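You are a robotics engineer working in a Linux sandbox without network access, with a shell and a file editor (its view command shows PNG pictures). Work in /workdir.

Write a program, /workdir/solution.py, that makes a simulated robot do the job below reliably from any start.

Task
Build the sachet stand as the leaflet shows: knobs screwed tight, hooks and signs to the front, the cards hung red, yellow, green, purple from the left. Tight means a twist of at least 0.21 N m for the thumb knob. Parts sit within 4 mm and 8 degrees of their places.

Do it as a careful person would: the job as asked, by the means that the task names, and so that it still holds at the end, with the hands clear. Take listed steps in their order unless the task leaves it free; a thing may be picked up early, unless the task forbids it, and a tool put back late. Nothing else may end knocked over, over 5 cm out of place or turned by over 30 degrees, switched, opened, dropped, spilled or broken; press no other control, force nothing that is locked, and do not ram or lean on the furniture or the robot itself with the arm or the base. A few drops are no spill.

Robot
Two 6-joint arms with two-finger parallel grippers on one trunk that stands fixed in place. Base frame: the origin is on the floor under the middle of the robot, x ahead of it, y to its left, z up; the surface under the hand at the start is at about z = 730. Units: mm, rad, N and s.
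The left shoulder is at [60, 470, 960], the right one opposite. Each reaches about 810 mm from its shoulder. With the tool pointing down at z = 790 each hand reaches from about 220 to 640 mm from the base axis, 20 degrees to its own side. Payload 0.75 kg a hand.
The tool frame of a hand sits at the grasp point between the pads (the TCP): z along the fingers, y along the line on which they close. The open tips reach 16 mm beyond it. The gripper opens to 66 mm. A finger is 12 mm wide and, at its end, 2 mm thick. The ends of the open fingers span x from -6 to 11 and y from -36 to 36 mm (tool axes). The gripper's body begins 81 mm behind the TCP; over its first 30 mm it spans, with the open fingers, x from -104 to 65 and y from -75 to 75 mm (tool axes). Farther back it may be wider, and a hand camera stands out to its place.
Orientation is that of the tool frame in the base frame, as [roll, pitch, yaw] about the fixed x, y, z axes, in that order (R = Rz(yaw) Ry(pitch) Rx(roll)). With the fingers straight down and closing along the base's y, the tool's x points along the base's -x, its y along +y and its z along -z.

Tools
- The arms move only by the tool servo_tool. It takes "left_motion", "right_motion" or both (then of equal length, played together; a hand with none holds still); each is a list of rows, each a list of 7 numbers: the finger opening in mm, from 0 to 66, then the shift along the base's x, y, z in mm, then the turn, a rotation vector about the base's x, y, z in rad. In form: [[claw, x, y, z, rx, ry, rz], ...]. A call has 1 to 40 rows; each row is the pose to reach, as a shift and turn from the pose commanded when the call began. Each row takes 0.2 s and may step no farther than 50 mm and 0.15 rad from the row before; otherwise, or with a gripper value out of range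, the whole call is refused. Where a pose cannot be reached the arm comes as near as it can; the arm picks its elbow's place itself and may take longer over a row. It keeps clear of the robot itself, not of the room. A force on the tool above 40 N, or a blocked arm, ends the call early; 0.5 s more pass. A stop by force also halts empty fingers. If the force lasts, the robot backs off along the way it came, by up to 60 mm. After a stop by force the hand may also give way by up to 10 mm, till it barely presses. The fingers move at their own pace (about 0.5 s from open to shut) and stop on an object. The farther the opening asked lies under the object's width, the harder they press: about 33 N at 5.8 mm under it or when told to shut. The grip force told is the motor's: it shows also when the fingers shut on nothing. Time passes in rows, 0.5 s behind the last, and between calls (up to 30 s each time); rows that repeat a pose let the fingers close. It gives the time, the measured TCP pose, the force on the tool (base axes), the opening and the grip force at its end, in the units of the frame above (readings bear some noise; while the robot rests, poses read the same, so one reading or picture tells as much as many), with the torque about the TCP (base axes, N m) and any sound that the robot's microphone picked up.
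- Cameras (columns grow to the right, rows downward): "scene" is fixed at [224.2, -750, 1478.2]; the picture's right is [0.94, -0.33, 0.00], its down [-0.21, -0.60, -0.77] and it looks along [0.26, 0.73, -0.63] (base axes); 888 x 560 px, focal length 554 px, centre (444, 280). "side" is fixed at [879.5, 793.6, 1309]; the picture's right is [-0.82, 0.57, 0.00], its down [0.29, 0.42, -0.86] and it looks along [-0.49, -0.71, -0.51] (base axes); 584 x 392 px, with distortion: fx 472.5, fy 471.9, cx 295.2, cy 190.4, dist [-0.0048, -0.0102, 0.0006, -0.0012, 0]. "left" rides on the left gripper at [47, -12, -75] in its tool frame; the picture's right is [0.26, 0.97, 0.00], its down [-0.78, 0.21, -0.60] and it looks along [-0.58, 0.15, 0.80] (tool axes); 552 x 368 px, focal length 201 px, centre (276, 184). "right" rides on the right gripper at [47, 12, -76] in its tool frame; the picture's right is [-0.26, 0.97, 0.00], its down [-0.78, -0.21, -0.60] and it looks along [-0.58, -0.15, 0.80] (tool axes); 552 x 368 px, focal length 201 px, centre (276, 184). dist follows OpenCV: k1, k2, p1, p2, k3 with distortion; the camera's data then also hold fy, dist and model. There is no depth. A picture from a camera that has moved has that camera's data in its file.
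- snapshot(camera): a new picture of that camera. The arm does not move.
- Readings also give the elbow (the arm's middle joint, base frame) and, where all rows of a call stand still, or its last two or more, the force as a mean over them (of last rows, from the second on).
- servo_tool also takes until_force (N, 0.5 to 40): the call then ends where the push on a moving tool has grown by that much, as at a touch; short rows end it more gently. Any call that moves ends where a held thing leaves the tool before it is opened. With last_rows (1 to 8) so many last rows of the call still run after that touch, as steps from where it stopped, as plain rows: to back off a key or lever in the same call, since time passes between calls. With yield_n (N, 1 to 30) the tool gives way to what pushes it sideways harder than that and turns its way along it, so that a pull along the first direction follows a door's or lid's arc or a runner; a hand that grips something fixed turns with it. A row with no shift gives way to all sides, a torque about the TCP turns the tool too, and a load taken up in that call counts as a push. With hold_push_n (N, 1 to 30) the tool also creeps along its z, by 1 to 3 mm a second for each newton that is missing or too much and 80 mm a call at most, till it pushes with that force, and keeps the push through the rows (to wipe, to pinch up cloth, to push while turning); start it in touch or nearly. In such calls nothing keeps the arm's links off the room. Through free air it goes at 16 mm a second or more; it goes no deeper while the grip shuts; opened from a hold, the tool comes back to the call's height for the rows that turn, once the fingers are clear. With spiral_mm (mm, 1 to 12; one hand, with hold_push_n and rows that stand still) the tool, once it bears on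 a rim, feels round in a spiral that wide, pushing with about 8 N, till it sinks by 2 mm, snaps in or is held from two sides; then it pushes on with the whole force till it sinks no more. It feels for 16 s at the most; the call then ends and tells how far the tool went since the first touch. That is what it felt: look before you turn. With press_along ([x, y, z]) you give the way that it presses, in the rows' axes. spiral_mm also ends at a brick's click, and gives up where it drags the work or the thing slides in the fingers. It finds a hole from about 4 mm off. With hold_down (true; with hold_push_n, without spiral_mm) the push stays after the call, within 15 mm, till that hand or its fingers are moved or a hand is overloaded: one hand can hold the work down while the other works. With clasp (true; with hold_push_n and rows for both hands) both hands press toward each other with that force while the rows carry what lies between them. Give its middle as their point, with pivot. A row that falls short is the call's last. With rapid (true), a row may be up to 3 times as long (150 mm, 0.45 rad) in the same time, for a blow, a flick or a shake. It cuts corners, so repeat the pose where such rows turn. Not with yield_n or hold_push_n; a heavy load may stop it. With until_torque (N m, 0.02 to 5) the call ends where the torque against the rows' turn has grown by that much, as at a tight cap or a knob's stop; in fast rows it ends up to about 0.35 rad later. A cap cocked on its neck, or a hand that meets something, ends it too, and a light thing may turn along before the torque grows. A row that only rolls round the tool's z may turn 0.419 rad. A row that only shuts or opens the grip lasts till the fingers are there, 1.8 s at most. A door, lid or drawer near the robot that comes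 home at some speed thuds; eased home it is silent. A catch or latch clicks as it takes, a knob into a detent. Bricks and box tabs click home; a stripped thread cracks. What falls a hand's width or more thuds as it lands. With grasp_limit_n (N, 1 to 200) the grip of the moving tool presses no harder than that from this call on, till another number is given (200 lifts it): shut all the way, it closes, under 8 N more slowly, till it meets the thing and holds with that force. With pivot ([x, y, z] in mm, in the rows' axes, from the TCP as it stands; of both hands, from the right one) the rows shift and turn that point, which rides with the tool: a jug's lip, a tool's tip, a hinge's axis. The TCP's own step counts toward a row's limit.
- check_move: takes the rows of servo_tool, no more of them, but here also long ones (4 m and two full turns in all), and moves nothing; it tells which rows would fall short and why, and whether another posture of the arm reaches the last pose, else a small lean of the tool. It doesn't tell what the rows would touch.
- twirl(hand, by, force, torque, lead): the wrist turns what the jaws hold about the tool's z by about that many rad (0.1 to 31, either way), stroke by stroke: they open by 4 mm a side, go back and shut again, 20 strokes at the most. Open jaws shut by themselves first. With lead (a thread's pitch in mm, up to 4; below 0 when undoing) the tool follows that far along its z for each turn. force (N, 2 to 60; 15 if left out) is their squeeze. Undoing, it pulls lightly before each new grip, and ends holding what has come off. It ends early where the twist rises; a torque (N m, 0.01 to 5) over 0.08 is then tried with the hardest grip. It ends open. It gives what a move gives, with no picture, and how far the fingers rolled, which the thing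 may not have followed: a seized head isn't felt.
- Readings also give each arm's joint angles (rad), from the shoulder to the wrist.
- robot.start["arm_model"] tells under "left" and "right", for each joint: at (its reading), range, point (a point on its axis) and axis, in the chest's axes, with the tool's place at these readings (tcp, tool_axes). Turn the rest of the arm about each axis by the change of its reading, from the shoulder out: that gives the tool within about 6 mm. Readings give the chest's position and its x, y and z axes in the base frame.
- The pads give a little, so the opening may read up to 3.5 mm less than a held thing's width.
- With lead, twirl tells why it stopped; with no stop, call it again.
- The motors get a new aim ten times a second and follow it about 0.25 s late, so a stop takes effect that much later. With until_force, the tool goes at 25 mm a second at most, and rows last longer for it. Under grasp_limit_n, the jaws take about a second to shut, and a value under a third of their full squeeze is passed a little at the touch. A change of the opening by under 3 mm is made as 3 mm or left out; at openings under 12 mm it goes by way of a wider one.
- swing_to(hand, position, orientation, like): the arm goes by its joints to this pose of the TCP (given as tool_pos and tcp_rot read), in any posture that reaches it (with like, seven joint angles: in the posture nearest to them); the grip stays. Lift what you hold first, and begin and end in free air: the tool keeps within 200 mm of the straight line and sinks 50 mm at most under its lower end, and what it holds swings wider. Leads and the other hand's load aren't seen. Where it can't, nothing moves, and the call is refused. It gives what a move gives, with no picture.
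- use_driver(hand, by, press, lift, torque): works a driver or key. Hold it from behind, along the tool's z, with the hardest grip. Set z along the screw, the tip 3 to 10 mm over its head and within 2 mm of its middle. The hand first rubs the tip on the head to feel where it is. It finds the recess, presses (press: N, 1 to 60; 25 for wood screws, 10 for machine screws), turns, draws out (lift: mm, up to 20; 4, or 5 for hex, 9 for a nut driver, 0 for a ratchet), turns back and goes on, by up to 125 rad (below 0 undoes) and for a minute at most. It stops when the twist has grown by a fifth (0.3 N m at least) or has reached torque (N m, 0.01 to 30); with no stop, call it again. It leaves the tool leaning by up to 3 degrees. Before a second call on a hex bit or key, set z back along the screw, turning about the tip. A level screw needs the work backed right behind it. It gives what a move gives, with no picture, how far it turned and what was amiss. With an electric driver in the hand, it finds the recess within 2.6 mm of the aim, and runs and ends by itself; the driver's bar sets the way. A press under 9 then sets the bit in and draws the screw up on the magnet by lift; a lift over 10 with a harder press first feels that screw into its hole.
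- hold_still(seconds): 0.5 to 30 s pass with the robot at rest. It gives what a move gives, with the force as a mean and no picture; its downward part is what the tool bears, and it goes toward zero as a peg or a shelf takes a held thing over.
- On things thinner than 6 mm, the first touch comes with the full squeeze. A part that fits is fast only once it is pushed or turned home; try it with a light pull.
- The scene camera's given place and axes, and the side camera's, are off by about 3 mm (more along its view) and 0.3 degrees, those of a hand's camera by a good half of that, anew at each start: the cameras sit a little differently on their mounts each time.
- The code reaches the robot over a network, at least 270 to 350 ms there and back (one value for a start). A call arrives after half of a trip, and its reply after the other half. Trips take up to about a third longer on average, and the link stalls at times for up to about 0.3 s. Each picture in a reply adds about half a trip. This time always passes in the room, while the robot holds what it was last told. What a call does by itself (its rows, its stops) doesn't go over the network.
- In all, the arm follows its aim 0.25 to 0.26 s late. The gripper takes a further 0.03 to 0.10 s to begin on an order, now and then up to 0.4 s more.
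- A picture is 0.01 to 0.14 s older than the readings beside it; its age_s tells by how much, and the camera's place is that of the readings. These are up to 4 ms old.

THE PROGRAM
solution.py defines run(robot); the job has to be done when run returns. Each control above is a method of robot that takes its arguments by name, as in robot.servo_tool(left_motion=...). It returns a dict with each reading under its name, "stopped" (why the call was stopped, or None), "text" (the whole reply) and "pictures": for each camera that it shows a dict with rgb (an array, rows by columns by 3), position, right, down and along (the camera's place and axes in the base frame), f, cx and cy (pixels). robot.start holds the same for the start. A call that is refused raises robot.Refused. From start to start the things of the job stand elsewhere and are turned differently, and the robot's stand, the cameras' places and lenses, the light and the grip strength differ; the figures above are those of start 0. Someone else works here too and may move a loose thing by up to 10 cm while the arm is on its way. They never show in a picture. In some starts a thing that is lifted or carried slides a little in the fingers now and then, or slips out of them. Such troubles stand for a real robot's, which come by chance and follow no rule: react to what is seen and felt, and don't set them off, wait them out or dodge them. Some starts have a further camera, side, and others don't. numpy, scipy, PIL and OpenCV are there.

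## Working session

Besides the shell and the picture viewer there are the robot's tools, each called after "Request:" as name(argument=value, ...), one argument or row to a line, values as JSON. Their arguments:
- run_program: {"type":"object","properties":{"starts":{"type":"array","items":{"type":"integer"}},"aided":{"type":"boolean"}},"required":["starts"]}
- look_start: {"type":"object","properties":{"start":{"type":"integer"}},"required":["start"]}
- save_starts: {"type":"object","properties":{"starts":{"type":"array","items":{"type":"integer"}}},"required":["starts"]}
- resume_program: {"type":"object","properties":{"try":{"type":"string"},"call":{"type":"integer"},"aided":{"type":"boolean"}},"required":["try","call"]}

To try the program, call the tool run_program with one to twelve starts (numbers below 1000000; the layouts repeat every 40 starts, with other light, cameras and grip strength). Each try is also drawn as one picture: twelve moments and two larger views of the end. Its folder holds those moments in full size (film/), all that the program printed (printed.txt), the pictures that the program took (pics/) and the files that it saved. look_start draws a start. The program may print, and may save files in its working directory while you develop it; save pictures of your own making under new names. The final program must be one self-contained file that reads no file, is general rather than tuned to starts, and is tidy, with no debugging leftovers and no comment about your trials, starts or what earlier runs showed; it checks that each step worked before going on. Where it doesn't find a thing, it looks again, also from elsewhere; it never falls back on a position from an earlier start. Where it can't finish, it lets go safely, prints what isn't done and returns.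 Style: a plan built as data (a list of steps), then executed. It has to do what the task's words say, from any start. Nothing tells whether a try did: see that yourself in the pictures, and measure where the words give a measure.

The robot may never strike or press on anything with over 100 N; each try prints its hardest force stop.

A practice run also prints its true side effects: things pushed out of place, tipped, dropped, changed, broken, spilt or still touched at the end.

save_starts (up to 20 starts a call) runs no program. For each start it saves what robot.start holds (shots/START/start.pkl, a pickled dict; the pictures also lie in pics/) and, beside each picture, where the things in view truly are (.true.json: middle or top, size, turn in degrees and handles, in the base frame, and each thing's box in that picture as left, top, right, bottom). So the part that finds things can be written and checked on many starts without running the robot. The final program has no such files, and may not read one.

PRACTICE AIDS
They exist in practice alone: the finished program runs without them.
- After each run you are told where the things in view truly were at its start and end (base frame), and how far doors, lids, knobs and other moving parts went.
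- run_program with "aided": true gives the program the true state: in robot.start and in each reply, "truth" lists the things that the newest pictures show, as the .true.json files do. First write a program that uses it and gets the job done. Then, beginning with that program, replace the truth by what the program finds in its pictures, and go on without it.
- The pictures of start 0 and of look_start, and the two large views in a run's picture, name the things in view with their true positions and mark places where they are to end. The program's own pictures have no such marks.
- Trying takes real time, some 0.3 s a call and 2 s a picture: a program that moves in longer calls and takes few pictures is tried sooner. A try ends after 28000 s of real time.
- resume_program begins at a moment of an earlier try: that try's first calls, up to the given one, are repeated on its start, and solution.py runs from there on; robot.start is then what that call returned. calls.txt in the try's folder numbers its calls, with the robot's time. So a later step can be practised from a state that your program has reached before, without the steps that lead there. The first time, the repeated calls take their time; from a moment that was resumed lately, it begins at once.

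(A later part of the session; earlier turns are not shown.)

```bash
cd /workdir && cat src/a_maths.py src/b_kinematics.py src/c_shape.py
```

```text
"""Builds the sachet stand with both arms, guided by the hand cameras."""
from dataclasses import dataclass, field
from itertools import takewhile

import cv2
import numpy as np
from scipy.spatial.transform import Rotation

rad, deg, norm = np.radians, np.degrees, np.linalg.norm
X, Y, Z = np.eye(3)
HANDS = ("left", "right")
OTHER = {"left": "right", "right": "left"}
TABLE = 730.0


# ---------------------------------------------------------------- rigid motions

def pose(p=(0, 0, 0), R=None):
    T = np.eye(4)
    T[:3, 3] = p
    if R is not None:
        T[:3, :3] = R
    return T


def skew(w):
    return np.array([[0, -w[2], w[1]], [w[2], 0, -w[0]], [-w[1], w[0], 0.0]])


def turn(w):
    angle = norm(w)
    if angle < 1e-12:
        return np.eye(3)
    K = skew(np.asarray(w) / angle)
    return np.eye(3) + np.sin(angle) * K + (1 - np.cos(angle)) * K @ K


def Rx(a):
    c, s = np.cos(a), np.sin(a)
    return np.array([[1, 0, 0], [0, c, -s], [0, s, c]])


def Ry(a):
    c, s = np.cos(a), np.sin(a)
    return np.array([[c, 0, s], [0, 1, 0], [-s, 0, c]])


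def Rz(a):
    c, s = np.cos(a), np.sin(a)
    return np.array([[c, -s, 0], [s, c, 0], [0, 0, 1]])


def rotvec(R):
    return Rotation.from_matrix(R).as_rotvec()


def inv(T):
    return pose(-T[:3, :3].T @ T[:3, 3], T[:3, :3].T)


def apply(T, points):
    return np.asarray(points, float) @ T[:3, :3].T + T[:3, 3]


def adjoint(T):
    A = np.zeros((6, 6))
    A[:3, :3] = A[3:, 3:] = T[:3, :3]
    A[:3, 3:] = skew(T[:3, 3]) @ T[:3, :3]
    return A


def unit(v):
    return np.asarray(v, float) / (norm(v, axis=-1, keepdims=True) + 1e-12)


def wrap(a):
    return (a + np.pi) % (2 * np.pi) - np.pi


def yaw_of(T):
    return np.arctan2(T[1, 0], T[0, 0])


def flat(x, y, z, yaw):
    return pose((x, y, z), Rz(yaw))


def shifted(T, d):
    return pose(T[:3, 3] + d, T[:3, :3])


def difference(A, B):
    """The shift and the turn, in base axes, that take pose A to pose B."""
    return B[:3, 3] - A[:3, 3], rotvec(B[:3, :3] @ A[:3, :3].T)


def angle_between(a, b):
    return deg(np.arccos(np.clip(unit(a) @ unit(b), -1, 1)))


# ---------------------------------------------------------------- the arms' build

SIDE = {"left": -1, "right": 1}
LOWEST = np.array([-3.054, -1.815, 0.25, -3.054, 0.15, -3.054])
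HIGHEST = np.array([3.054, 1.222, 3.107, 3.054, 2.199, 3.054])
UPPER_ARM, FOREARM, HAND = np.array([59.55, 0, 300]), 300.0, 199.7
DOWN = np.diag([-1.0, 1, -1])


def shoulder(hand):
    return np.array([60, -470.0 * SIDE[hand], 960])


def links(hand, q):
    """The poses of the upper arm, the forearm and the tool, then a point on each joint's axis and that axis."""
    s, base = SIDE[hand], shoulder(hand)
    waist = Rz(s * q[0])
    upper = waist @ Ry(q[1])
    elbow = base + upper @ UPPER_ARM
    fore = upper @ Ry(q[2])
    wrist = elbow + FOREARM * fore[:, 2]
    rolled = fore @ Rz(s * q[3])
    bent = rolled @ Ry(q[4])
    tool = pose(wrist + HAND * bent[:, 2], bent @ Rz(s * q[5]))
    axes = np.array([s * Z, waist[:, 1], waist[:, 1], s * fore[:, 2], rolled[:, 1], s * bent[:, 2]])
    return pose(base, upper), pose(elbow, fore), tool, np.array([base, base, elbow, wrist, wrist, wrist]), axes


def forward(hand, q):
    return links(hand, q)[2]


def jacobian(hand, q, point):
    """How each joint shifts a point (base frame) that rides on the tool, and how it turns the tool."""
    pivots, axes = links(hand, q)[3:]
    return np.vstack([np.cross(axes, point - pivots).T, axes.T])


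def inverse(hand, T):
    """The joint angles for a tool pose, elbow up; the arm is left straight where the pose lies too far."""
    s, w = SIDE[hand], T[:3, 3] - HAND * T[:3, 2] - shoulder(hand)
    upper, kink = norm(UPPER_ARM), np.arctan2(UPPER_ARM[0], UPPER_ARM[2])
    cosine = (w @ w - upper ** 2 - FOREARM ** 2) / (2 * upper * FOREARM)
    fold = np.arccos(max(cosine, -1)) if cosine < 1 else 1 - cosine
    q1, q3 = np.arctan2(w[1], w[0]), fold + kink
    q2 = np.arctan2(np.hypot(w[0], w[1]), w[2]) - np.arctan2(FOREARM * np.sin(fold), upper + FOREARM * np.cos(fold)) - kink
    M = (Rz(q1) @ Ry(q2 + q3)).T @ T[:3, :3]
    return np.array([s * q1, q2, q3, s * np.arctan2(M[1, 2], M[0, 2]), np.arccos(np.clip(M[2, 2], -1, 1)),
                     s * np.arctan2(M[2, 1], -M[2, 0])])


def joint_room(q):
    """How far the nearest joint is from its limit."""
    return min((q - LOWEST).min(), (HIGHEST - q).min())


def gravity_load(hand, q):
    """The arm's own weight on each joint, as a share of the most that it can be."""
    _, _, tool, pivots, axes = links(hand, q)
    middles = np.array([(pivots[1] + pivots[2]) / 2, (pivots[2] + pivots[3]) / 2, (pivots[3] + tool[:3, 3]) / 2])
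    borne = np.array([[0, 0, 0], [1, 1, 1], [0, 1, 1], [0, 0, 1], [0, 0, 1], [0, 0, 0]])
    levers = borne @ middles - borne.sum(1)[:, None] * pivots
    return (levers[:, 0] * axes[:, 1] - levers[:, 1] * axes[:, 0]) / [1, 1300, 550, 100, 100, 1]


def leaning(point, toward=0.0, tilt=0.0, roll=0.0):
    """A tool pose whose fingers lean from straight down toward an azimuth, rolled about their own axis."""
    return pose(point, Rz(toward) @ Ry(-tilt) @ DOWN @ Rz(roll))


# ---------------------------------------------------------------- shapes

MATERIALS = ("any", "blue", "wood", "dark", "white", "red", "yellow", "green", "purple", "orange")


def boxes_from(extents):
    """Boxes from their ranges along x, y and z. A box is five rows: its middle, its three axes and its half sizes."""
    extents = np.asarray(extents, float)
    axes = np.tile(np.eye(3), (len(extents), 1, 1))
    return np.concatenate([extents.mean(2)[:, None], axes, np.abs(np.diff(extents)).transpose(0, 2, 1) / 2], 1)


def placed(T, boxes):
    return np.concatenate([apply(T, boxes[:, :1]), boxes[:, 1:4] @ T[:3, :3].T, boxes[:, 4:]], 1)


def corners(boxes):
    signs = np.array([[x, y, z] for x in (-1, 1) for y in (-1, 1) for z in (-1, 1)])
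    return boxes[:, :1] + (signs * boxes[:, 4:]) @ boxes[:, 1:4]


def separation(ours, theirs, enough=40.0):
    """For each of our boxes, about how far it is from the nearest of theirs; below zero where they overlap."""
    spans = [(np.abs(b[:, 1:4]) * b[:, 4, :, None]).sum(1) for b in (ours, theirs)]
    apart = (np.abs(ours[:, None, 0] - theirs[None, :, 0]) - spans[0][:, None] - spans[1][None]).max(2)
    i, j = np.nonzero(apart < enough)
    a, b = ours[i], theirs[j]
    crossed = np.cross(a[:, 1:4, None], b[:, None, 1:4]).reshape(-1, 9, 3)
    lengths = norm(crossed, axis=2, keepdims=True)
    axes = np.concatenate([a[:, 1:4], b[:, 1:4], crossed / np.maximum(lengths, 1e-6)], 1).transpose(0, 2, 1)
    gaps = np.abs((a[:, :1] - b[:, :1]) @ axes) - a[:, 4:] @ np.abs(a[:, 1:4] @ axes) - b[:, 4:] @ np.abs(b[:, 1:4] @ axes)
    gaps[:, 0, 6:][lengths[..., 0] < 1e-3] = -np.inf
    out = np.full(len(ours), enough)
    np.minimum.at(out, i, gaps[:, 0].max(1))
    return out


class Shape:
    """A rigid thing: convex solids, which hide what lies behind them, and edges to look for."""

    def __init__(self):
        self.solids, self.boxes, self.parts = [], np.zeros((0, 5, 3)), []
        self.cache = None

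    def edge(self, a, b, face1, face2, material, radius=0.0, weight=1.0):
        """The faces are given as vectors from the edge across them; a radius makes it a rod's outline."""
        a, b = np.asarray(a, float), np.asarray(b, float)
        length = norm(b - a)
        trim = min(0.7, length / 8) if length > 4 else 0.0
        count = max(1, round(length - 2 * trim))
        along = trim + (np.arange(count) + 0.5) / count * (length - 2 * trim)
        points = a + np.outer(along / length, b - a)
        rest = np.r_[(b - a) / length, face1, face2, MATERIALS.index(material), radius, weight, len(self.parts)]
        self.parts.append(np.hstack([points, np.tile(rest, (count, 1))]))
        return self

    def prism(self, outline, low, high, material, T=np.eye(4), weight=1.0, skip=""):
        """A convex, anticlockwise outline drawn out along z; skip names edges to leave out: b(ottom), t(op), s(ide)."""
        outline = np.asarray(outline, float)
        count, middle, R = len(outline), outline.mean(0), T[:3, :3]
        rise = R[:, 2] * (high - low)
        bottom = apply(T, np.c_[outline, np.full(count, low)])
        normals, offsets = [R[:, 2], -R[:, 2]], [R[:, 2] @ (bottom[0] + rise), -R[:, 2] @ bottom[0]]
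        for i in range(count):
            a, b = bottom[i], bottom[(i + 1) % count]
            out = unit(np.cross(b - a, R[:, 2]))
            normals.append(out)
            offsets.append(out @ a)
            across = 2 * out * (out @ (apply(T, np.r_[middle, low]) - a))
            if material and "b" not in skip:
                self.edge(a, b, rise, across, material, weight=weight)
            if material and "t" not in skip:
                self.edge(a + rise, b + rise, -rise, across, material, weight=weight)
            if material and "s" not in skip:
                self.edge(a, a + rise, b - a, bottom[i - 1] - a, material, weight=weight)
        self.solids.append((np.array(normals), np.array(offsets)))
        extent = np.c_[np.c_[outline.min(0), outline.max(0)].T, [low, high]].T
        self.boxes = np.concatenate([self.boxes, placed(T, boxes_from([extent]))])
        return self

    def box(self, middle, size, material, **options):
        (x, y, z), (w, d, h) = middle, np.asarray(size) / 2
        return self.prism(rectangle(x, y, 2 * w, 2 * d), z - h, z + h, material, **options)

    def loop(self, outline, z, material, T=np.eye(4), inside=True, weight=1.0):
        """The rim of a hole or of a printed patch; the material lies inside it or around it."""
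        points = apply(T, np.c_[outline, np.full(len(outline), z)])
        for a, b in zip(points, np.roll(points, -1, 0)):
            across = unit(np.cross(T[:3, 2], b - a))
            across = across * (across @ (points.mean(0) - a)) * (2 if inside else -2)
            self.edge(a, b, across, across, material, weight=weight)
        return self

    def rod(self, a, b, radius, material="any", weight=1.0, solid=True):
        for side in (radius, -radius):
            self.edge(a, b, np.zeros(3), np.zeros(3), material, side, weight)
        if solid:
            axis = unit(np.subtract(b, a))
            side = unit(np.cross(axis, X if abs(axis[0]) < 0.9 else Y))
            T = pose(a, np.c_[side, np.cross(axis, side), axis])
            self.prism(ring(0, 0, radius, 6), 0, norm(np.subtract(b, a)), None, T)
        return self

    @property
    def samples(self):
        if self.cache is None:
            self.cache = np.vstack(self.parts)
        return self.cache


def rectangle(x, y, width, depth):
    return np.array([[-1, -1], [1, -1], [1, 1], [-1, 1]]) * [width / 2, depth / 2] + [x, y]


def ring(x, y, radius, count=16, phase=0.0):
    a = phase + np.arange(count) * 2 * np.pi / count
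    return np.c_[x + radius * np.cos(a), y + radius * np.sin(a)]


def hidden(eye, points, solids, skin=0.25):
    """Which points the solids hide from the eye; all in one frame."""
    out = np.zeros(len(points), bool)
    rays = points - eye
    for normals, offsets in solids:
        gap = offsets - skin - normals @ eye
        rate = rays @ normals.T
        t = gap / np.where(np.abs(rate) < 1e-9, 1e-9, rate)
        enter = np.where(rate < 0, t, 0).max(1)
        leave = np.where(rate >= 0, t, 1).min(1)
        out |= enter < leave
    return out
```

```bash
cd /workdir && cat src/d_parts.py src/e_picture.py
```

```text
# ---------------------------------------------------------------- the things of the job; each one's front faces its own -y

UPRIGHT = pose(R=Rx(np.pi / 2))
SOCKETS = [(-135, 30), (135, 30)]
PLATE_TOP, SOCKET_TOP, HOLDER_TOP, HOLDER_Y = 6.0, 50.0, 18.5, -47.0
POST_LENGTH, STUD_TOP, BAR_THICKNESS = 200.0, 226.0, 14.0
HOOK_HOLES, HOOK_Y, SLOT_Y = (-93, -31, 31, 93), -7.0, 10.0
WIRE = np.array([[0, -7, 10], [0, -54, 10.3], [0, -68.5, 15.5]])
CARD_HOLE = np.array([[-8, 122], [8, 122], [8, 132.3], [0, 140.6], [-8, 132.3]])
COLOURS = ("red", "yellow", "green", "purple")


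def foot_shape():
    shape = Shape().box((0, 0, PLATE_TOP / 2), (304, 124, PLATE_TOP), "blue")
    for x, y in SOCKETS:
        shape.prism(rectangle(x, y, 31, 31), PLATE_TOP, SOCKET_TOP, "blue", skip="b", weight=0.5)
        shape.loop(rectangle(x, y, 21, 21), SOCKET_TOP, "any", inside=False, weight=0.5)
    shape.prism(rectangle(0, HOLDER_Y, 89, 18), PLATE_TOP, HOLDER_TOP, "dark")
    return shape.loop(rectangle(0, HOLDER_Y, 71, 5), HOLDER_TOP, "dark", weight=0.4)


def bar_shape():
    shape = Shape().box((0, 0, BAR_THICKNESS / 2), (298, 34, BAR_THICKNESS), "any")
    for x, _ in SOCKETS:
        shape.loop(ring(x, 0, 4.6), BAR_THICKNESS, "white", inside=False)
    for x in HOOK_HOLES:
        shape.loop(rectangle(x, HOOK_Y, 8.3, 8.3), BAR_THICKNESS, "white", inside=False)
    shape.loop(rectangle(0, SLOT_Y, 150.8, 4.6), BAR_THICKNESS, "white", inside=False)
    return shape.loop(rectangle(0, 7, 220, 6), 17, "red", UPRIGHT)


def post_shape():
    shape = Shape().box((0, 0, POST_LENGTH / 2), (20, 20, POST_LENGTH), "any")
    return shape.rod((0, 0, POST_LENGTH), (0, 0, STUD_TOP), 4).loop(ring(0, 0, 3.8, 10), STUD_TOP, "any")


def hook_shape():
    shape = Shape().box((0, 0, 9), (14, 14, 18), "dark").box((0, 0, -6), (7, 7, 12), "any", weight=0.5)
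    shape.rod(WIRE[0], WIRE[1], 2).rod(WIRE[1], WIRE[2], 2)
    return shape.edge(WIRE[2] - 1.5 * X, WIRE[2] + 1.5 * X, 9 * Y, 9 * Y, "any")


def knob_shape():
    shape = Shape().prism(ring(0, 0, 15, 8, np.pi / 8), 4.5, 16, "dark").prism(ring(0, 0, 8, 8), 0, 4.5, None)
    return shape.loop(ring(0, 0, 7), 16, "red")


def card_shape(colour):
    shape = Shape().box((0, 0, 75), (42, 1.5, 150), colour)
    return shape.loop(CARD_HOLE, 0, colour, UPRIGHT, inside=False)


def sign_shape(width, height):
    return Shape().box((0, 0, height / 2), (width, 4, height), "any")


def tray_shape(middle, racks):
    shape = Shape().box((*middle, 4), (260, 300, 8), "wood")
    for x, y, width, depth, top in racks:
        shape.prism(rectangle(x, y, width, depth), 8, top, "wood", skip="b", weight=0.35)
    return shape


SHAPES = {
    "foot": foot_shape(), "bar": bar_shape(), "plate": sign_shape(70, 52), "header": sign_shape(150, 62),
    "left tray": tray_shape((15, -110), [(0, 0, 108.5, 38, 43), (44, -155, 174, 26, 22)]),
    "right tray": tray_shape((0, 20), [(0, 125, 253, 27, 38), (0, 0, 169, 22, 22), (0, -90, 88.5, 22, 22)]),
    **{f"post {i}": post_shape() for i in (1, 2)}, **{f"knob {i}": knob_shape() for i in (1, 2)},
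    **{f"hook {i}": hook_shape() for i in (1, 2, 3, 4)}, **{f"{c} card": card_shape(c) for c in COLOURS}}


# ---------------------------------------------------------------- the room that an arm takes

FINGER = [((-3, 9), (0, 3), (2, 16)), ((-9, 12), (0, 8), (-16, 2)), ((-16, 17), (1, 15), (-36, -16)),
          ((-23, 31), (3, 24), (-62, -36)), ((-22, 22), (3, 25), (-80, -62))]
FINGER_OUTLINES = [
    [(-3, 0, 16), (10, 0, 16), (-3, 3, 16), (10, 3, 16), (-24, 4, -56), (-24, 22, -56), (19, 4, -40), (20, 20, -40),
     (21, 24, -62), (21, 4, -62)],
    [(x, y, z) for x, z in [(18, -40), (27, -46), (31, -52), (31.5, -57), (28, -61), (20, -62)] for y in (4, 23)],
    [(x, y, z) for x in (-22, 21.5) for y in (4, 25) for z in (-58, -78)]]
FINGER_EDGES = [((9.7, 2.2, 12.8), (17.7, 16.6, -24.9), (-8, -2, -2)), ((8, -0.4, 15), (-1, -0.6, 14.4), (0, 2, -10)),
                ((-2, -0.1, 9.4), (-18.9, 4.3, -39.6), (8, 3, 0))]
GRIPPER_BODY = boxes_from([((-22, 22), (-75, 75), (-102, -80)), ((20, 66), (-25, 25), (-102, -73)),
                           ((-105, -20), (-24, 24), (-138, -98)), ((-45, 38), (-32, 32), (-225, -102))])
UPPER_ARM_BOXES = boxes_from([((-30, 30), (-40, 40), (0, 300)), ((-30, 90), (-40, 40), (270, 335))])
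FOREARM_BOXES = boxes_from([((-30, 30), (-35, 35), (0, 300))])
TRUNK_FRONT = 178.0
TRUNK = boxes_from([((-260, TRUNK_FRONT), (-610, 610), (780, 834)), ((-240, -170), (-35, 35), (834, 1700))])


def gripper_boxes(gap):
    fingers = [(x, [s * (gap / 2 + v) for v in y], z) for s in (-1, 1) for x, y, z in FINGER]
    return np.concatenate([boxes_from(fingers), GRIPPER_BODY])


def fingers_shape(gap):
    shape = Shape()
    for mirror in ([1, -1, 1], [1, 1, 1]):
        for a, b, face in np.array(FINGER_EDGES):
            shape.edge((a + gap / 2 * Y) * mirror, (b + gap / 2 * Y) * mirror, face * mirror, face * mirror, "dark")
    return shape


# ---------------------------------------------------------------- pictures

DIRECTIONS = 12


def ramp(x, low, high):
    return np.clip((x - low) / (high - low), 0, 1)


def grey_level(rgb):
    """The colour that the neutral, well lit parts of a picture have."""
    pixels = cv2.blur(rgb, (5, 5))[::3, ::3].reshape(-1, 3).astype(float) + 1
    bright = pixels.mean(1)
    pixels = pixels[(bright > np.percentile(bright, 55)) & (bright < np.percentile(bright, 96))]
    cast = np.zeros(2)
    for limit in (0.22, 0.12, 0.08):
        tint = np.log(pixels[:, [0, 2]] / pixels[:, [1]])
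        near = norm(tint - cast, axis=1) < limit
        if near.sum() > 50:
            cast = np.median(tint[near], 0)
    return np.exp([cast[0], 0, cast[1]]) * np.percentile(pixels[:, 1], 70)


class Picture:
    """One picture, with its colours told apart and its edges at hand."""

    def __init__(self, name, data, grey):
        self.name, self.f = name, data["f"]
        self.centre = np.array([data["cx"], data["cy"]]) - 0.5
        rgb = np.ascontiguousarray(data["rgb"][..., :3])
        if "dist" in data:
            given = np.array([[data["f"], 0, self.centre[0]], [0, data.get("fy", self.f), self.centre[1]], [0, 0, 1]])
            plain = np.array([[self.f, 0, self.centre[0]], [0, self.f, self.centre[1]], [0, 0, 1]])
            rgb = cv2.undistort(rgb, given, np.array(data["dist"], float), None, plain)
        self.rgb = rgb
        self.size = np.array(rgb.shape[1::-1])
        self.colour = (rgb / grey).astype(np.float32)
        self.tone = cv2.GaussianBlur((self.colour + 0.12) ** 0.6, (0, 0), 0.6)
        self.blocked = np.zeros(rgb.shape[:2], np.uint8)
        self.maps, self.distances, self.edges = {}, {}, None
        grain = np.abs(self.tone[2:, 2:] - self.tone[:-2, 2:])[::3, ::3]
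        self.noise = max(float(np.percentile(norm(grain, axis=2), 45)), 0.006)

    def project(self, points):
        """Points in the camera's frame to pixels."""
        return points[..., :2] / np.maximum(points[..., 2:], 1.0) * self.f + self.centre

    def rays(self, pixels):
        pixels = np.asarray(pixels, float)
        return np.concatenate([(pixels - self.centre) / self.f, np.ones_like(pixels[..., :1])], -1)

    def material(self, name):
        """How much each pixel looks like that material, from 0 to 1."""
        if name not in self.maps:
            if "tints" not in self.maps:
                soft = np.log(cv2.GaussianBlur(self.colour, (0, 0), 0.9) + 0.05)
                light = cv2.GaussianBlur(self.colour.max(2), (0, 0), 0.7)
                self.maps["tints"] = soft[..., 0] - soft[..., 1], soft[..., 2] - soft[..., 1], light
            r, b, light = self.maps["tints"]
            self.maps[name] = {
                "any": lambda: np.ones_like(r),
                "blue": lambda: ramp(b - r, 0.2, 0.4) * ramp(-r, 0.03, 0.12) * ramp(b, 0.03, 0.12),
                "wood": lambda: ramp(r - b, 0.2, 0.36) * ramp(r, 0.02, 0.08) * ramp(-r, -0.5, -0.38)
                * ramp(-b, 0.05, 0.15) * ramp(b, -0.95, -0.7),
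                "dark": lambda: ramp(-light, -0.68, -0.48) * ramp(-np.abs(r - b), -0.55, -0.3),
                "white": lambda: ramp(light, 0.6, 0.95) * ramp(-np.abs(r - b), -0.3, -0.15),
                "red": lambda: ramp(r, 0.42, 0.62) * ramp(b, -0.5, -0.3) * ramp(-b, -0.45, -0.25),
                "yellow": lambda: ramp(-b, 0.65, 0.9) * ramp(-r, -0.45, -0.32) * ramp(r, -0.2, -0.08),
                "green": lambda: ramp(-r, 0.25, 0.45) * ramp(-b, 0.12, 0.3),
                "purple": lambda: ramp(r, 0.12, 0.28) * ramp(b, 0.25, 0.5),
                "orange": lambda: ramp(r, 0.3, 0.45) * ramp(-b, 0.45, 0.7),
            }[name]().astype(np.float32)
        return self.maps[name]

    def edge_distance(self, material, direction):
        """The distance to the nearest edge that has the material on the side of that direction."""
        if self.edges is None:
            soft = cv2.GaussianBlur(self.tone, (0, 0), 0.7)
            gx, gy = (cv2.Sobel(soft, cv2.CV_32F, *order, scale=1000 / 4) for order in ((1, 0), (0, 1)))
            level = 1000 * (0.022 + 1.1 * self.noise)
            rows, cols = np.nonzero(cv2.Canny(gx.astype(np.int16), gy.astype(np.int16), 0.6 * level, level, L2gradient=True))
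            gx, gy = gx[rows, cols], gy[rows, cols]
            self.edges = rows, cols, 0.5 * np.arctan2(2 * (gx * gy).sum(1), (gx * gx - gy * gy).sum(1))
        key = material, direction % (DIRECTIONS // 2) if material == "any" else direction
        if key not in self.distances:
            rows, cols, angles = self.edges
            a = direction * 2 * np.pi / DIRECTIONS
            keep = (np.abs(np.cos(angles - a)) > 0.9) & (self.blocked[rows, cols] == 0)
            pixels, step = np.c_[cols, rows][keep], np.array([np.cos(a), np.sin(a)])
            if material != "any" and len(pixels):
                near = self.material(material)
                pixels = pixels[np.maximum(sample(near, pixels + 1.5 * step), sample(near, pixels + 3 * step)) > 0.4]
            free = np.ones(self.blocked.shape, np.uint8)
            free[pixels[:, 1], pixels[:, 0]] = 0
            self.distances[key] = (np.minimum(cv2.distanceTransform(free, cv2.DIST_L2, 3), 63) * 4).astype(np.uint8)
        return self.distances[key]


def sample(image, pixels):
    """The image at these (column, row) places, interpolated."""
    pixels = np.asarray(pixels, np.float32)
    count = pixels[..., 0].size
    padded = np.zeros((-(-count // 1000) * 1000 or 1000, 2), np.float32)
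    padded[:count] = pixels.reshape(-1, 2)
    values = cv2.remap(image, padded.reshape(-1, 1000, 2), None, cv2.INTER_LINEAR, borderMode=cv2.BORDER_REPLICATE)
    return values.reshape(len(padded), -1)[:count].reshape(pixels.shape[:-1] + image.shape[2:])
```

```bash
cd /workdir && cat src/f_estimate.py src/g_arm.py
```

```text
# ---------------------------------------------------------------- the estimate of where everything is

def spread(shift, tilt, lift=None, spin=None):
    """Standard deviations of a pose (mm and degrees): along and about x and y, then along and about z."""
    lift, spin = shift if lift is None else lift, tilt if spin is None else spin
    return np.array([shift, shift, lift, rad(tilt), rad(tilt), rad(spin)])


@dataclass
class Frame:
    parent: str
    columns: slice
    base: np.ndarray
    shape: Shape = None
    shown: bool = True


@dataclass
class Sighting:
    """The edge samples of one thing that a picture can show."""
    name: str
    points: np.ndarray
    tangents: np.ndarray
    sides: np.ndarray
    outline: np.ndarray
    materials: np.ndarray
    weights: np.ndarray
    edges: np.ndarray


@dataclass
class Fit:
    """What a picture says: the correction, what remains unsure, and the share of each thing's edges that was found."""
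    step: np.ndarray = None
    shrink: np.ndarray = None
    surprise: float = 0.0
    support: dict = field(default_factory=dict)
    counts: dict = field(default_factory=dict)

    @property
    def share(self):
        return sum(self.support[n] * c for n, c in self.counts.items()) / max(1, sum(self.counts.values()))


class Estimate:
    """A tree of frames with one joint covariance, corrected by fitting the things' edges to pictures."""

    def __init__(self):
        self.frames, self.arms = {}, {}
        self.P = np.zeros((0, 0))
        self.random = np.random.default_rng(0)

    def grow(self, sigma):
        n = len(self.P)
        self.P = np.pad(self.P, (0, len(sigma)))
        self.P[n:, n:] = np.diag(np.square(sigma))
        return slice(n, n + len(sigma))

    def put(self, name, parent, base, sigma, shape=None):
        """Sets a frame down afresh, forgetting what was known about it."""
        if name not in self.frames:
            self.frames[name] = Frame(parent, self.grow(sigma), base.copy(), shape)
            return
        frame = self.frames[name]
        frame.parent, frame.base, frame.shape, frame.shown = parent, base.copy(), shape or frame.shape, True
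        self.P[frame.columns] = self.P[:, frame.columns] = 0
        self.loosen(name, sigma)

    def loosen(self, name, sigma, about=np.eye(4)):
        """Adds doubt about a frame, given in the axes of another pose in that frame."""
        c, A = self.frames[name].columns, adjoint(about)
        self.P[c, c] += A @ np.diag(np.square(sigma)) @ A.T

    def pose(self, name, step=None):
        if name is None:
            return np.eye(4)
        if name in self.arms:
            return self.arms[name].true_pose(step)
        frame = self.frames[name]
        T = self.pose(frame.parent, step) @ frame.base
        return T if step is None else T @ pose(step[frame.columns][:3], turn(step[frame.columns][3:]))

    def relative(self, name, to):
        return inv(self.pose(to)) @ self.pose(name)

    def twists(self, name):
        """How each unknown moves a frame, as twists in the base frame."""
        S = np.zeros((6, len(self.P)))
        while name is not None:
            if name in self.arms:
                S[:, self.arms[name].columns] = self.arms[name].twists()
                break
            S[:, self.frames[name].columns] = adjoint(self.pose(name))
            name = self.frames[name].parent
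        return S

    def doubt(self, name, to, at=(0, 0, 0)):
        """The covariance of a frame's point and turn against another frame, in base axes."""
        A = adjoint(pose(-apply(self.pose(name), at))) @ (self.twists(name) - self.twists(to))
        return A @ self.P @ A.T

    def attach(self, name, parent):
        """From now on the frame rides on another parent."""
        frame = self.frames[name]
        A = np.eye(len(self.P))
        A[frame.columns] = adjoint(inv(self.pose(name))) @ (self.twists(name) - self.twists(parent))
        frame.base, frame.parent = self.relative(name, parent), parent
        self.P = A @ self.P @ A.T

    def accept(self, fit):
        for frame in self.frames.values():
            frame.base = frame.base @ pose(fit.step[frame.columns][:3], turn(fit.step[frame.columns][3:]))
        for arm in self.arms.values():
            arm.errors += fit.step[arm.columns]
        self.P = self.P - fit.shrink
        self.P = (self.P + self.P.T) / 2

    def observe(self, A, misfit, sigma):
        """Takes in a direct measurement: A times the unknowns equals the misfit."""
        gain = self.P @ A.T @ np.linalg.inv(A @ self.P @ A.T + np.diag(np.square(sigma)))
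        self.accept(Fit(gain @ misfit, gain @ A @ self.P))

    def sighting(self, picture, name, step=None, spacing=3.0):
        eye = self.pose(picture.name, step)
        T = inv(eye) @ self.pose(name, step)
        S = self.frames[name].shape.samples
        points, tangents = apply(T, S[:, :3]), S[:, 3:6] @ T[:3, :3].T
        bulge = unit(np.cross(tangents, points)) * S[:, 13:14]
        points = points + bulge
        pixels = picture.project(points)
        along = picture.project(points + tangents) - pixels
        normals = unit(along[:, ::-1] * [1, -1])
        widths = [((picture.project(points + 0.02 * (S[:, k:k + 3] @ T[:3, :3].T - 2 * bulge)) - pixels) * normals).sum(1) * 50
                  for k in (6, 9)]
        narrow, wide = np.sort(np.abs(widths), 0)
        outline = (widths[0] * widths[1] > 0) | (narrow < 0.3)
        keep = np.diff(np.floor(np.cumsum(np.minimum(norm(along, axis=1) / spacing, 1))), prepend=0) > 0
        keep &= (points[:, 2] > 12) & np.all((pixels > 4) & (pixels < picture.size - 5), 1)
        keep &= np.where(outline, wide > 1.0, narrow > 3.0)
        index = np.flatnonzero(keep)
        cells = np.round(pixels[index]).astype(int)
        index = index[picture.blocked[cells[:, 1], cells[:, 0]] == 0]
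        for other, frame in self.frames.items():
            if frame.shape and frame.shown and frame.shape.solids and len(index):
                back = inv(self.pose(other, step)) @ eye
                index = index[~hidden(back[:3, 3], apply(back, points[index]), frame.shape.solids)]
        return Sighting(name, apply(inv(T), points[index]), S[index, 3:6], np.sign(widths[0] + widths[1])[index],
                        outline[index], S[index, 12].astype(int), S[index, 14], S[index, 15].astype(int))

    def project(self, picture, sightings, step, moves):
        """Pixels, inward normals, depths and the pixels' derivatives for all samples."""
        eye, out = inv(self.pose(picture.name, step)), []
        for s in sightings:
            T = eye @ self.pose(s.name, step)
            p = apply(T, s.points)
            pixels = picture.project(p)
            normals = unit((picture.project(p + s.tangents @ T[:3, :3].T) - pixels)[:, ::-1] * [1, -1]) * s.sides[:, None]
            move = moves[s.name]
            dp = move[:3] + np.cross(move[3:].T, p[:, None, :]).transpose(0, 2, 1)
            depth = np.maximum(p[:, 2], 5)[:, None, None]
            out.append((pixels, normals, depth.ravel(), picture.f / depth * (dp[:, :2] - p[:, :2, None] / depth * dp[:, 2:])))
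        return [np.concatenate(column) for column in zip(*out)]

    def fit(self, picture, names, effort=1.0):
        """Searches the picture, as widely as the doubt asks, for the things' edges. Changes nothing."""
        sightings = [s for s in (self.sighting(picture, n) for n in names) if len(s.points)]
        if sum(len(s.points) for s in sightings) < 8:
            return Fit(np.zeros(len(self.P)), 0 * self.P, 0.0, dict.fromkeys(names, 0.0), dict.fromkeys(names, 0))
        own, back = self.twists(picture.name), adjoint(inv(self.pose(picture.name)))
        A = {n: back @ (self.twists(n) - own) for n in names}
        stack = np.vstack([a * np.repeat([1, 100], 3)[:, None] for a in A.values()])
        values, vectors = np.linalg.eigh(stack @ self.P @ stack.T)
        gain = self.P @ stack.T @ (vectors[:, values > 1e-4] / np.sqrt(values[values > 1e-4]))
        moves = {n: a @ gain for n, a in A.items()}
        guesses = self.search(picture, sightings, gain, moves, effort)
        fits = [self.refine(picture, names, gain, moves, z) for z in guesses]
        return max(fits, key=lambda f: f.share - 0.002 * f.surprise ** 2)

    def search(self, picture, sightings, gain, moves, effort):
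        """A coarse search by distance to like edges; gives the best few distinct guesses."""
        size = gain.shape[1]
        pixels, normals, _, J = self.project(picture, sightings, None, moves)
        materials = np.concatenate([s.materials for s in sightings])
        weights = np.concatenate([s.weights * np.where(s.outline, 1, 0.4) for s in sightings])
        some = self.random.permutation(len(pixels))[:260]
        pixels, normals, J, materials, weights = (a[some] for a in (pixels, normals, J, materials, weights))
        across = np.einsum("ni,nik->nk", normals, J)
        values, axes = np.linalg.eigh(across.T @ across / len(some))
        reach = np.sqrt(np.maximum(values, 0))
        if size == 0 or reach.max() < 0.8:
            return [np.zeros(size)]
        axes, reach = axes[:, reach > 0.25], reach[reach > 0.25]
        bins = np.round(np.arctan2(normals[:, 1], normals[:, 0]) * DIRECTIONS / (2 * np.pi)).astype(int) % DIRECTIONS
        keys, layer = np.unique(np.c_[materials, bins], axis=0, return_inverse=True)
        layers = np.stack([picture.edge_distance(MATERIALS[m], b) for m, b in keys])
        layers = np.pad(np.where(picture.blocked > 0, 254, np.minimum(layers, 250)), ((0, 0), (1, 1), (1, 1)), constant_values=254)
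        (width, height), layer = picture.size + 2, layer.ravel()
        slopes = (J @ axes).astype(np.float32)

        def score(zs, scale):
            z = zs.astype(np.float32)
            u = np.clip(pixels[:, 0] + 1.5 + z @ slopes[:, 0].T, 0, width - 1).astype(np.int32)
            v = np.clip(pixels[:, 1] + 1.5 + z @ slopes[:, 1].T, 0, height - 1).astype(np.int32)
            table = np.exp(-0.5 * (np.arange(256) / 4 / scale) ** 2).astype(np.float32)
            table[254] = 0.25
            return table[layers.ravel()[(layer * height + v) * width + u]] @ weights / weights.sum() - 0.004 * (zs ** 2).sum(1)

        def leaders(zs, scores, apart, most):
            chosen, order = [], np.argsort(-scores)[:400]
            while len(order) and len(chosen) < most:
                chosen.append(order[0])
                order = order[norm((zs[order] - zs[order[0]]) * reach, axis=1) > apart]
            return zs[chosen], scores[chosen]

        scale = float(np.clip(norm(reach) / 3.5, 1.5, 9))
        count = int(effort * np.clip(150 * np.prod(np.maximum(1.6 * reach / scale, 1)), 300, 5000))
        zs = np.vstack([np.zeros(len(reach)), 1.35 * self.random.standard_normal((count, len(reach)))])
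        zs, scores = leaders(zs, score(zs, scale), scale, 24)
        while True:
            for shrink in (0.9, 0.5):
                jumps = self.random.standard_normal((len(zs), 36, len(reach))) * np.minimum(shrink * scale / reach, 0.7)
                jumps[:, 0] = 0
                tries = zs[:, None] + jumps
                scores = score(tries.reshape(-1, len(reach)), scale).reshape(len(zs), -1)
                zs, scores = tries[np.arange(len(zs)), scores.argmax(1)], scores.max(1)
            if scale <= 1.5:
                break
            zs, scores = leaders(zs, scores, 0.7 * scale, max(8, len(zs) * 2 // 3))
            scale = max(1.5, scale * 0.62)
        zs, scores = leaders(zs, scores, 2.0, 3)
        return [axes @ z for z, s in zip(zs, scores) if s > scores[0] - 0.08]

    @staticmethod
    def match(picture, pixels, normals, materials, scale):
        """For each sample, the offset along its normal to the likeliest edge, and how clear that edge is."""
        span = int(2 * min(2.5 * scale, 8)) + 3
        offsets = np.arange(-span - 2, span + 3) / 2
        line = pixels[:, None] + offsets[:, None] * normals[:, None]
        sideways = (normals[:, ::-1] * [1, -1])[:, None]
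        tones = sum(sample(picture.tone, line + k * sideways) for k in (-2.2, -0.75, 0.75, 2.2)) / 4
        strength = norm(tones[:, 3:-1] - tones[:, 1:-3], axis=2) + norm(tones[:, 4:] - tones[:, :-4], axis=2) / 2
        offsets, line = offsets[2:-2], line[:, 2:-2]
        likeness = np.ones_like(strength)
        for m in set(materials) - {0}:
            rows = materials == m
            near = picture.material(MATERIALS[m])
            likeness[rows] = np.maximum(*(sample(near, line[rows] + k * normals[rows, None]) for k in (1.5, 3.0)))
        before, peak, after = strength[:, :-2], strength[:, 1:-1], strength[:, 2:]
        clear = ramp(peak, 0.008 + 0.55 * picture.noise, 0.03 + 1.6 * picture.noise) * (0.3 + 0.7 * likeness[:, 1:-1])
        clear *= (peak >= before) & (peak > after)
        merit = clear * np.sqrt(peak) * np.exp(-0.5 * (offsets[1:-1] / (1.3 * scale)) ** 2)
        best = np.arange(len(pixels)), merit.argmax(1)
        curve = np.minimum(before[best] - 2 * peak[best] + after[best], -1e-9)
        return offsets[1:-1][best[1]] + np.clip(0.25 * (before[best] - after[best]) / curve, -0.25, 0.25), clear[best]

    def refine(self, picture, names, gain, moves, z):
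        """Gauss-Newton on the edges found near the guess."""
        size = len(z)
        sightings = [self.sighting(picture, n, gain @ z) for n in names]
        counts = {s.name: len(s.points) for s in sightings}
        if sum(counts.values()) < 8:
            return Fit(0 * gain @ z, 0 * self.P, 0.0, dict.fromkeys(names, 0.0), counts)
        materials, trust = (np.concatenate([getattr(s, k) for s in sightings]) for k in ("materials", "weights"))
        owner = np.repeat(np.arange(len(names)), list(counts.values()))
        edge = np.unique(owner * 1000 + np.concatenate([s.edges for s in sightings]), return_inverse=True)[1]
        for scale in (2.5, 1.8, 1.3, 1.0, 0.9):
            pixels, normals, depth, J = self.project(picture, sightings, gain @ z, moves)
            offsets, clear = self.match(picture, pixels, normals, materials, scale)
            J = np.einsum("ni,nik->nk", normals, J)
            bias = 0.3 ** 2 + (0.22 * picture.f / depth) ** 2
            width = np.sqrt((0.8 * scale) ** 2 + bias)
            change = np.zeros(size)
            for _ in range(3):
                rest = offsets - J @ change
                good = clear / (1 + (rest / width) ** 2) ** 2
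                w = trust * good / (0.5 ** 2 + 0.5 * bias * np.bincount(edge, good)[edge])
                H = np.eye(size) + (J * w[:, None]).T @ J
                change = np.linalg.solve(H, J.T @ (w * offsets) - z)
            z = z + change
        found = (np.abs(offsets - J @ change) < 1.2 * width) * np.minimum(1.5 * clear, 1)
        support = {n: float(found[owner == i] @ trust[owner == i] / max(trust[owner == i].sum(), 1e-9)) for i, n in enumerate(names)}
        return Fit(gain @ z, gain @ (np.eye(size) - np.linalg.inv(H)) @ gain.T, float(norm(z)), support, counts)


# ---------------------------------------------------------------- one arm: its errors and its friction

OFFSET_DOUBT = rad([1.3, 1.3, 1.6, 3, 3, 3])
FLEX_DOUBT = rad([0, 1.0, 1.0, 0.8, 0.8, 0])
WANDER = rad([0.22, 0.22, 0.28, 0.5, 0.5, 0.5])
USUAL_FRICTION = rad([[0, 0, 0.15, 0], [0, 0, 0.3, 0.8], [0, 0, 0.2, 0.2], [0, 0, 0.15, 0], [0, 0, 0.17, 0], [0, 0, 0.1, 0]])
FRICTION_DOUBT = rad([[.04, 0, .07, 0], [.15, .8, .15, .5], [.12, .5, .1, .15], [.06, .25, .07, 0], [.08, .25, .07, 0], [.05, 0, .05, 0]])
SLIP = rad(0.17)
STIFFNESS = 1000.0 * np.array([150, 140, 150, 55, 60, 14])


def read_pose(reading, hand):
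    return pose(reading[hand + "_tool_pos"], Rotation.from_euler("xyz", reading[hand + "_tcp_rot"]).as_matrix())


def camera_pose(data):
    return pose(data["position"], Rotation.from_matrix(np.c_[data["right"], data["down"], data["along"]]).as_matrix())


class Arm:
    """The readings q are off from the true joint angles by errors that the pictures bring to light.

    A moving joint comes to rest short of its command by its sag, plus or minus its play. Both have a fixed part and
    one that grows with the load, and all four are learnt.
    """

    def __init__(self, hand, estimate, start):
        self.hand, self.tool, self.estimate = hand, hand + " tool", estimate
        self.columns = estimate.grow(np.r_[OFFSET_DOUBT, FLEX_DOUBT, WANDER, 1.5, 1.5, 1.5])
        self.errors = np.zeros(21)
        estimate.arms[self.tool] = self
        self.q, self.load = None, None
        self.read(start)
        self.command, self.in_step = read_pose(start, hand), False
        self.opening, self.held = self.gap, None
        self.friction, self.friction_doubt = USUAL_FRICTION.copy(), np.array([np.diag(d ** 2) for d in FRICTION_DOUBT])
        self.doubt_sag(0.6)

    def read(self, reading):
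        angles = np.array(reading[self.hand + "_joint angles"])[[0, 1, 3, 4, 5, 6]]
        other = inverse(self.hand, read_pose(reading, self.hand))
        self.note(angles + (other - angles) / 2 * (np.abs(other - angles).max() < 0.01))
        self.gap, self.squeeze = reading[self.hand + "_finger_gap"], reading[self.hand + "_grasp_force"]
        self.force = np.array(reading[self.hand + "_wrist_force"])

    def note(self, q):
        """Takes a new reading; the farther the joints went, the less is known of their passing errors."""
        if self.q is not None:
            way = np.abs(q - self.q)
            keep = np.exp(-(way.sum() / 6 + way) / 1.2 - 0.04 * np.minimum(way / rad(0.5), 1) - 0.002)
            rows, P = slice(self.columns.start + 12, self.columns.start + 18), self.estimate.P
            P[rows] *= keep[:, None]
            P[:, rows] *= keep
            P[rows, rows] += np.diag(WANDER ** 2 * (1 - keep ** 2))
            self.errors[12:18] *= keep
        self.q, self.load = q, gravity_load(self.hand, q)

    def deviation(self, load, errors):
        return errors[:6] + errors[6:12] * load + errors[12:18]

    def true_pose(self, step=None):
        errors = self.errors if step is None else self.errors + step[self.columns]
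        return shifted(forward(self.hand, self.q + self.deviation(self.load, errors)), errors[18:])

    def twists(self):
        J = jacobian(self.hand, self.q + self.deviation(self.load, self.errors), -self.errors[18:])
        return np.hstack([J, J * self.load, J, np.eye(6)[:, :3]])

    def solve(self, T):
        """The readings at which the tool truly has this pose."""
        q = inverse(self.hand, shifted(T, -self.errors[18:]))
        return q - self.deviation(gravity_load(self.hand, q), self.errors)

    def pose_at(self, q):
        return shifted(forward(self.hand, q + self.deviation(gravity_load(self.hand, q), self.errors)), self.errors[18:])

    def boxes(self, q, gap):
        """The room that the arm truly takes at these readings; the gripper's boxes come first."""
        upper, fore, tool = links(self.hand, q + self.deviation(self.load, self.errors))[:3]
        parts = [placed(tool, gripper_boxes(gap)), placed(fore, FOREARM_BOXES), placed(upper, UPPER_ARM_BOXES)]
        if self.held:
            parts.append(placed(tool @ self.estimate.relative(self.held, self.tool), SHAPES[self.held].boxes))
        return placed(pose(self.errors[18:]), np.concatenate(parts))

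    def lead(self, q, way=0.0):
        """How far beyond these readings the command must lie for joints that go this way; for no way, to hold still."""
        load = gravity_load(self.hand, q)
        sag, loaded_sag, play, loaded_play = self.friction.T
        return sag + loaded_sag * load + way * np.maximum(play + loaded_play * np.abs(load), rad(0.04))

    def pressing(self, point, force):
        """What to add to the joint commands for a point of the tool to press with this force."""
        return jacobian(self.hand, self.q, apply(forward(self.hand, self.q), point))[:3].T @ force / STIFFNESS

    def doubt_sag(self, degrees):
        """Forgets the fixed part of the sag, which also stands for any error in the command that is on record."""
        self.friction[:, 0], self.friction_doubt[:, 0], self.friction_doubt[:, :, 0] = 0, 0, 0
        self.friction_doubt[:, 0, 0] = FRICTION_DOUBT[:, 0] ** 2 + rad(degrees) ** 2

    def commands(self, path):
        """Joint commands under which the readings follow a path, and the way each joint was going at its end."""
        commands, way = [], np.zeros(6)
        steps = np.diff(path, axis=0, prepend=[self.q])
        moving = np.abs(steps).sum(0) > 0.6 * SLIP
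        for q, step in zip(path, steps):
            way = np.where(moving & (np.abs(step) > 1e-5), np.sign(step), way)
            commands.append(q + self.lead(q, way))
        return commands, way

    def learn(self, before, command, way):
        """Corrects the friction figures by where a free move came to rest."""
        travel = self.q - before
        way = np.where((way == 0) & (np.abs(travel) > 0.4 * SLIP), np.sign(travel), way)
        drift = min(np.abs(travel).sum(), 1) * (1 if self.in_step else 5) + 0.15
        for j in range(6):
            C = self.friction_doubt[j] + np.diag([drift * FRICTION_DOUBT[j, 0], 0, 0.2 * FRICTION_DOUBT[j, 2], 0]) ** 2
            a = np.array([1, self.load[j], way[j], way[j] * abs(self.load[j])])
            misfit = command[j] - self.q[j] - a @ self.friction[j]
            if way[j] and (abs(travel[j]) > 0.4 * SLIP or misfit * way[j] > 0):
                gain = C @ a / (a @ C @ a + SLIP ** 2)
                self.friction[j] += gain * np.clip(misfit, -rad(2), rad(2))
                C = C - np.outer(gain, a @ C)
            self.friction_doubt[j] = C
        if self.in_step:
            self.friction[:, 0] = np.clip(self.friction[:, 0], -2 * FRICTION_DOUBT[:, 0], 2 * FRICTION_DOUBT[:, 0])

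    def fewest_joints(self, T, point, tolerance):
        """Readings that bring the tool near a close pose. Each joint that moves slips a little, so few are moved.

        The tolerance is a matrix that scales the misfit of the point and of the turn to one.
        """
        now = self.true_pose()
        wanted = tolerance @ np.r_[apply(T, point) - apply(now, point), difference(now, T)[1]]
        J = tolerance @ jacobian(self.hand, self.q, apply(forward(self.hand, self.q), point))
        best, least = np.zeros(6), wanted @ wanted
        for code in range(1, 64):
            chosen = np.array([code >> j & 1 for j in range(6)], bool)
            step = np.zeros(6)
            step[chosen] = np.linalg.solve(J[:, chosen].T @ J[:, chosen] + 1e-3 * np.eye(chosen.sum()), J[:, chosen].T @ wanted)
            cost = np.sum((wanted - J @ step) ** 2) + SLIP ** 2 * np.sum(J[:, chosen] ** 2)
            if cost < least and np.abs(step[chosen]).min() > 0.8 * SLIP:
                best, least = step, cost
        return self.q + best, float(np.sqrt(wanted @ wanted))
```

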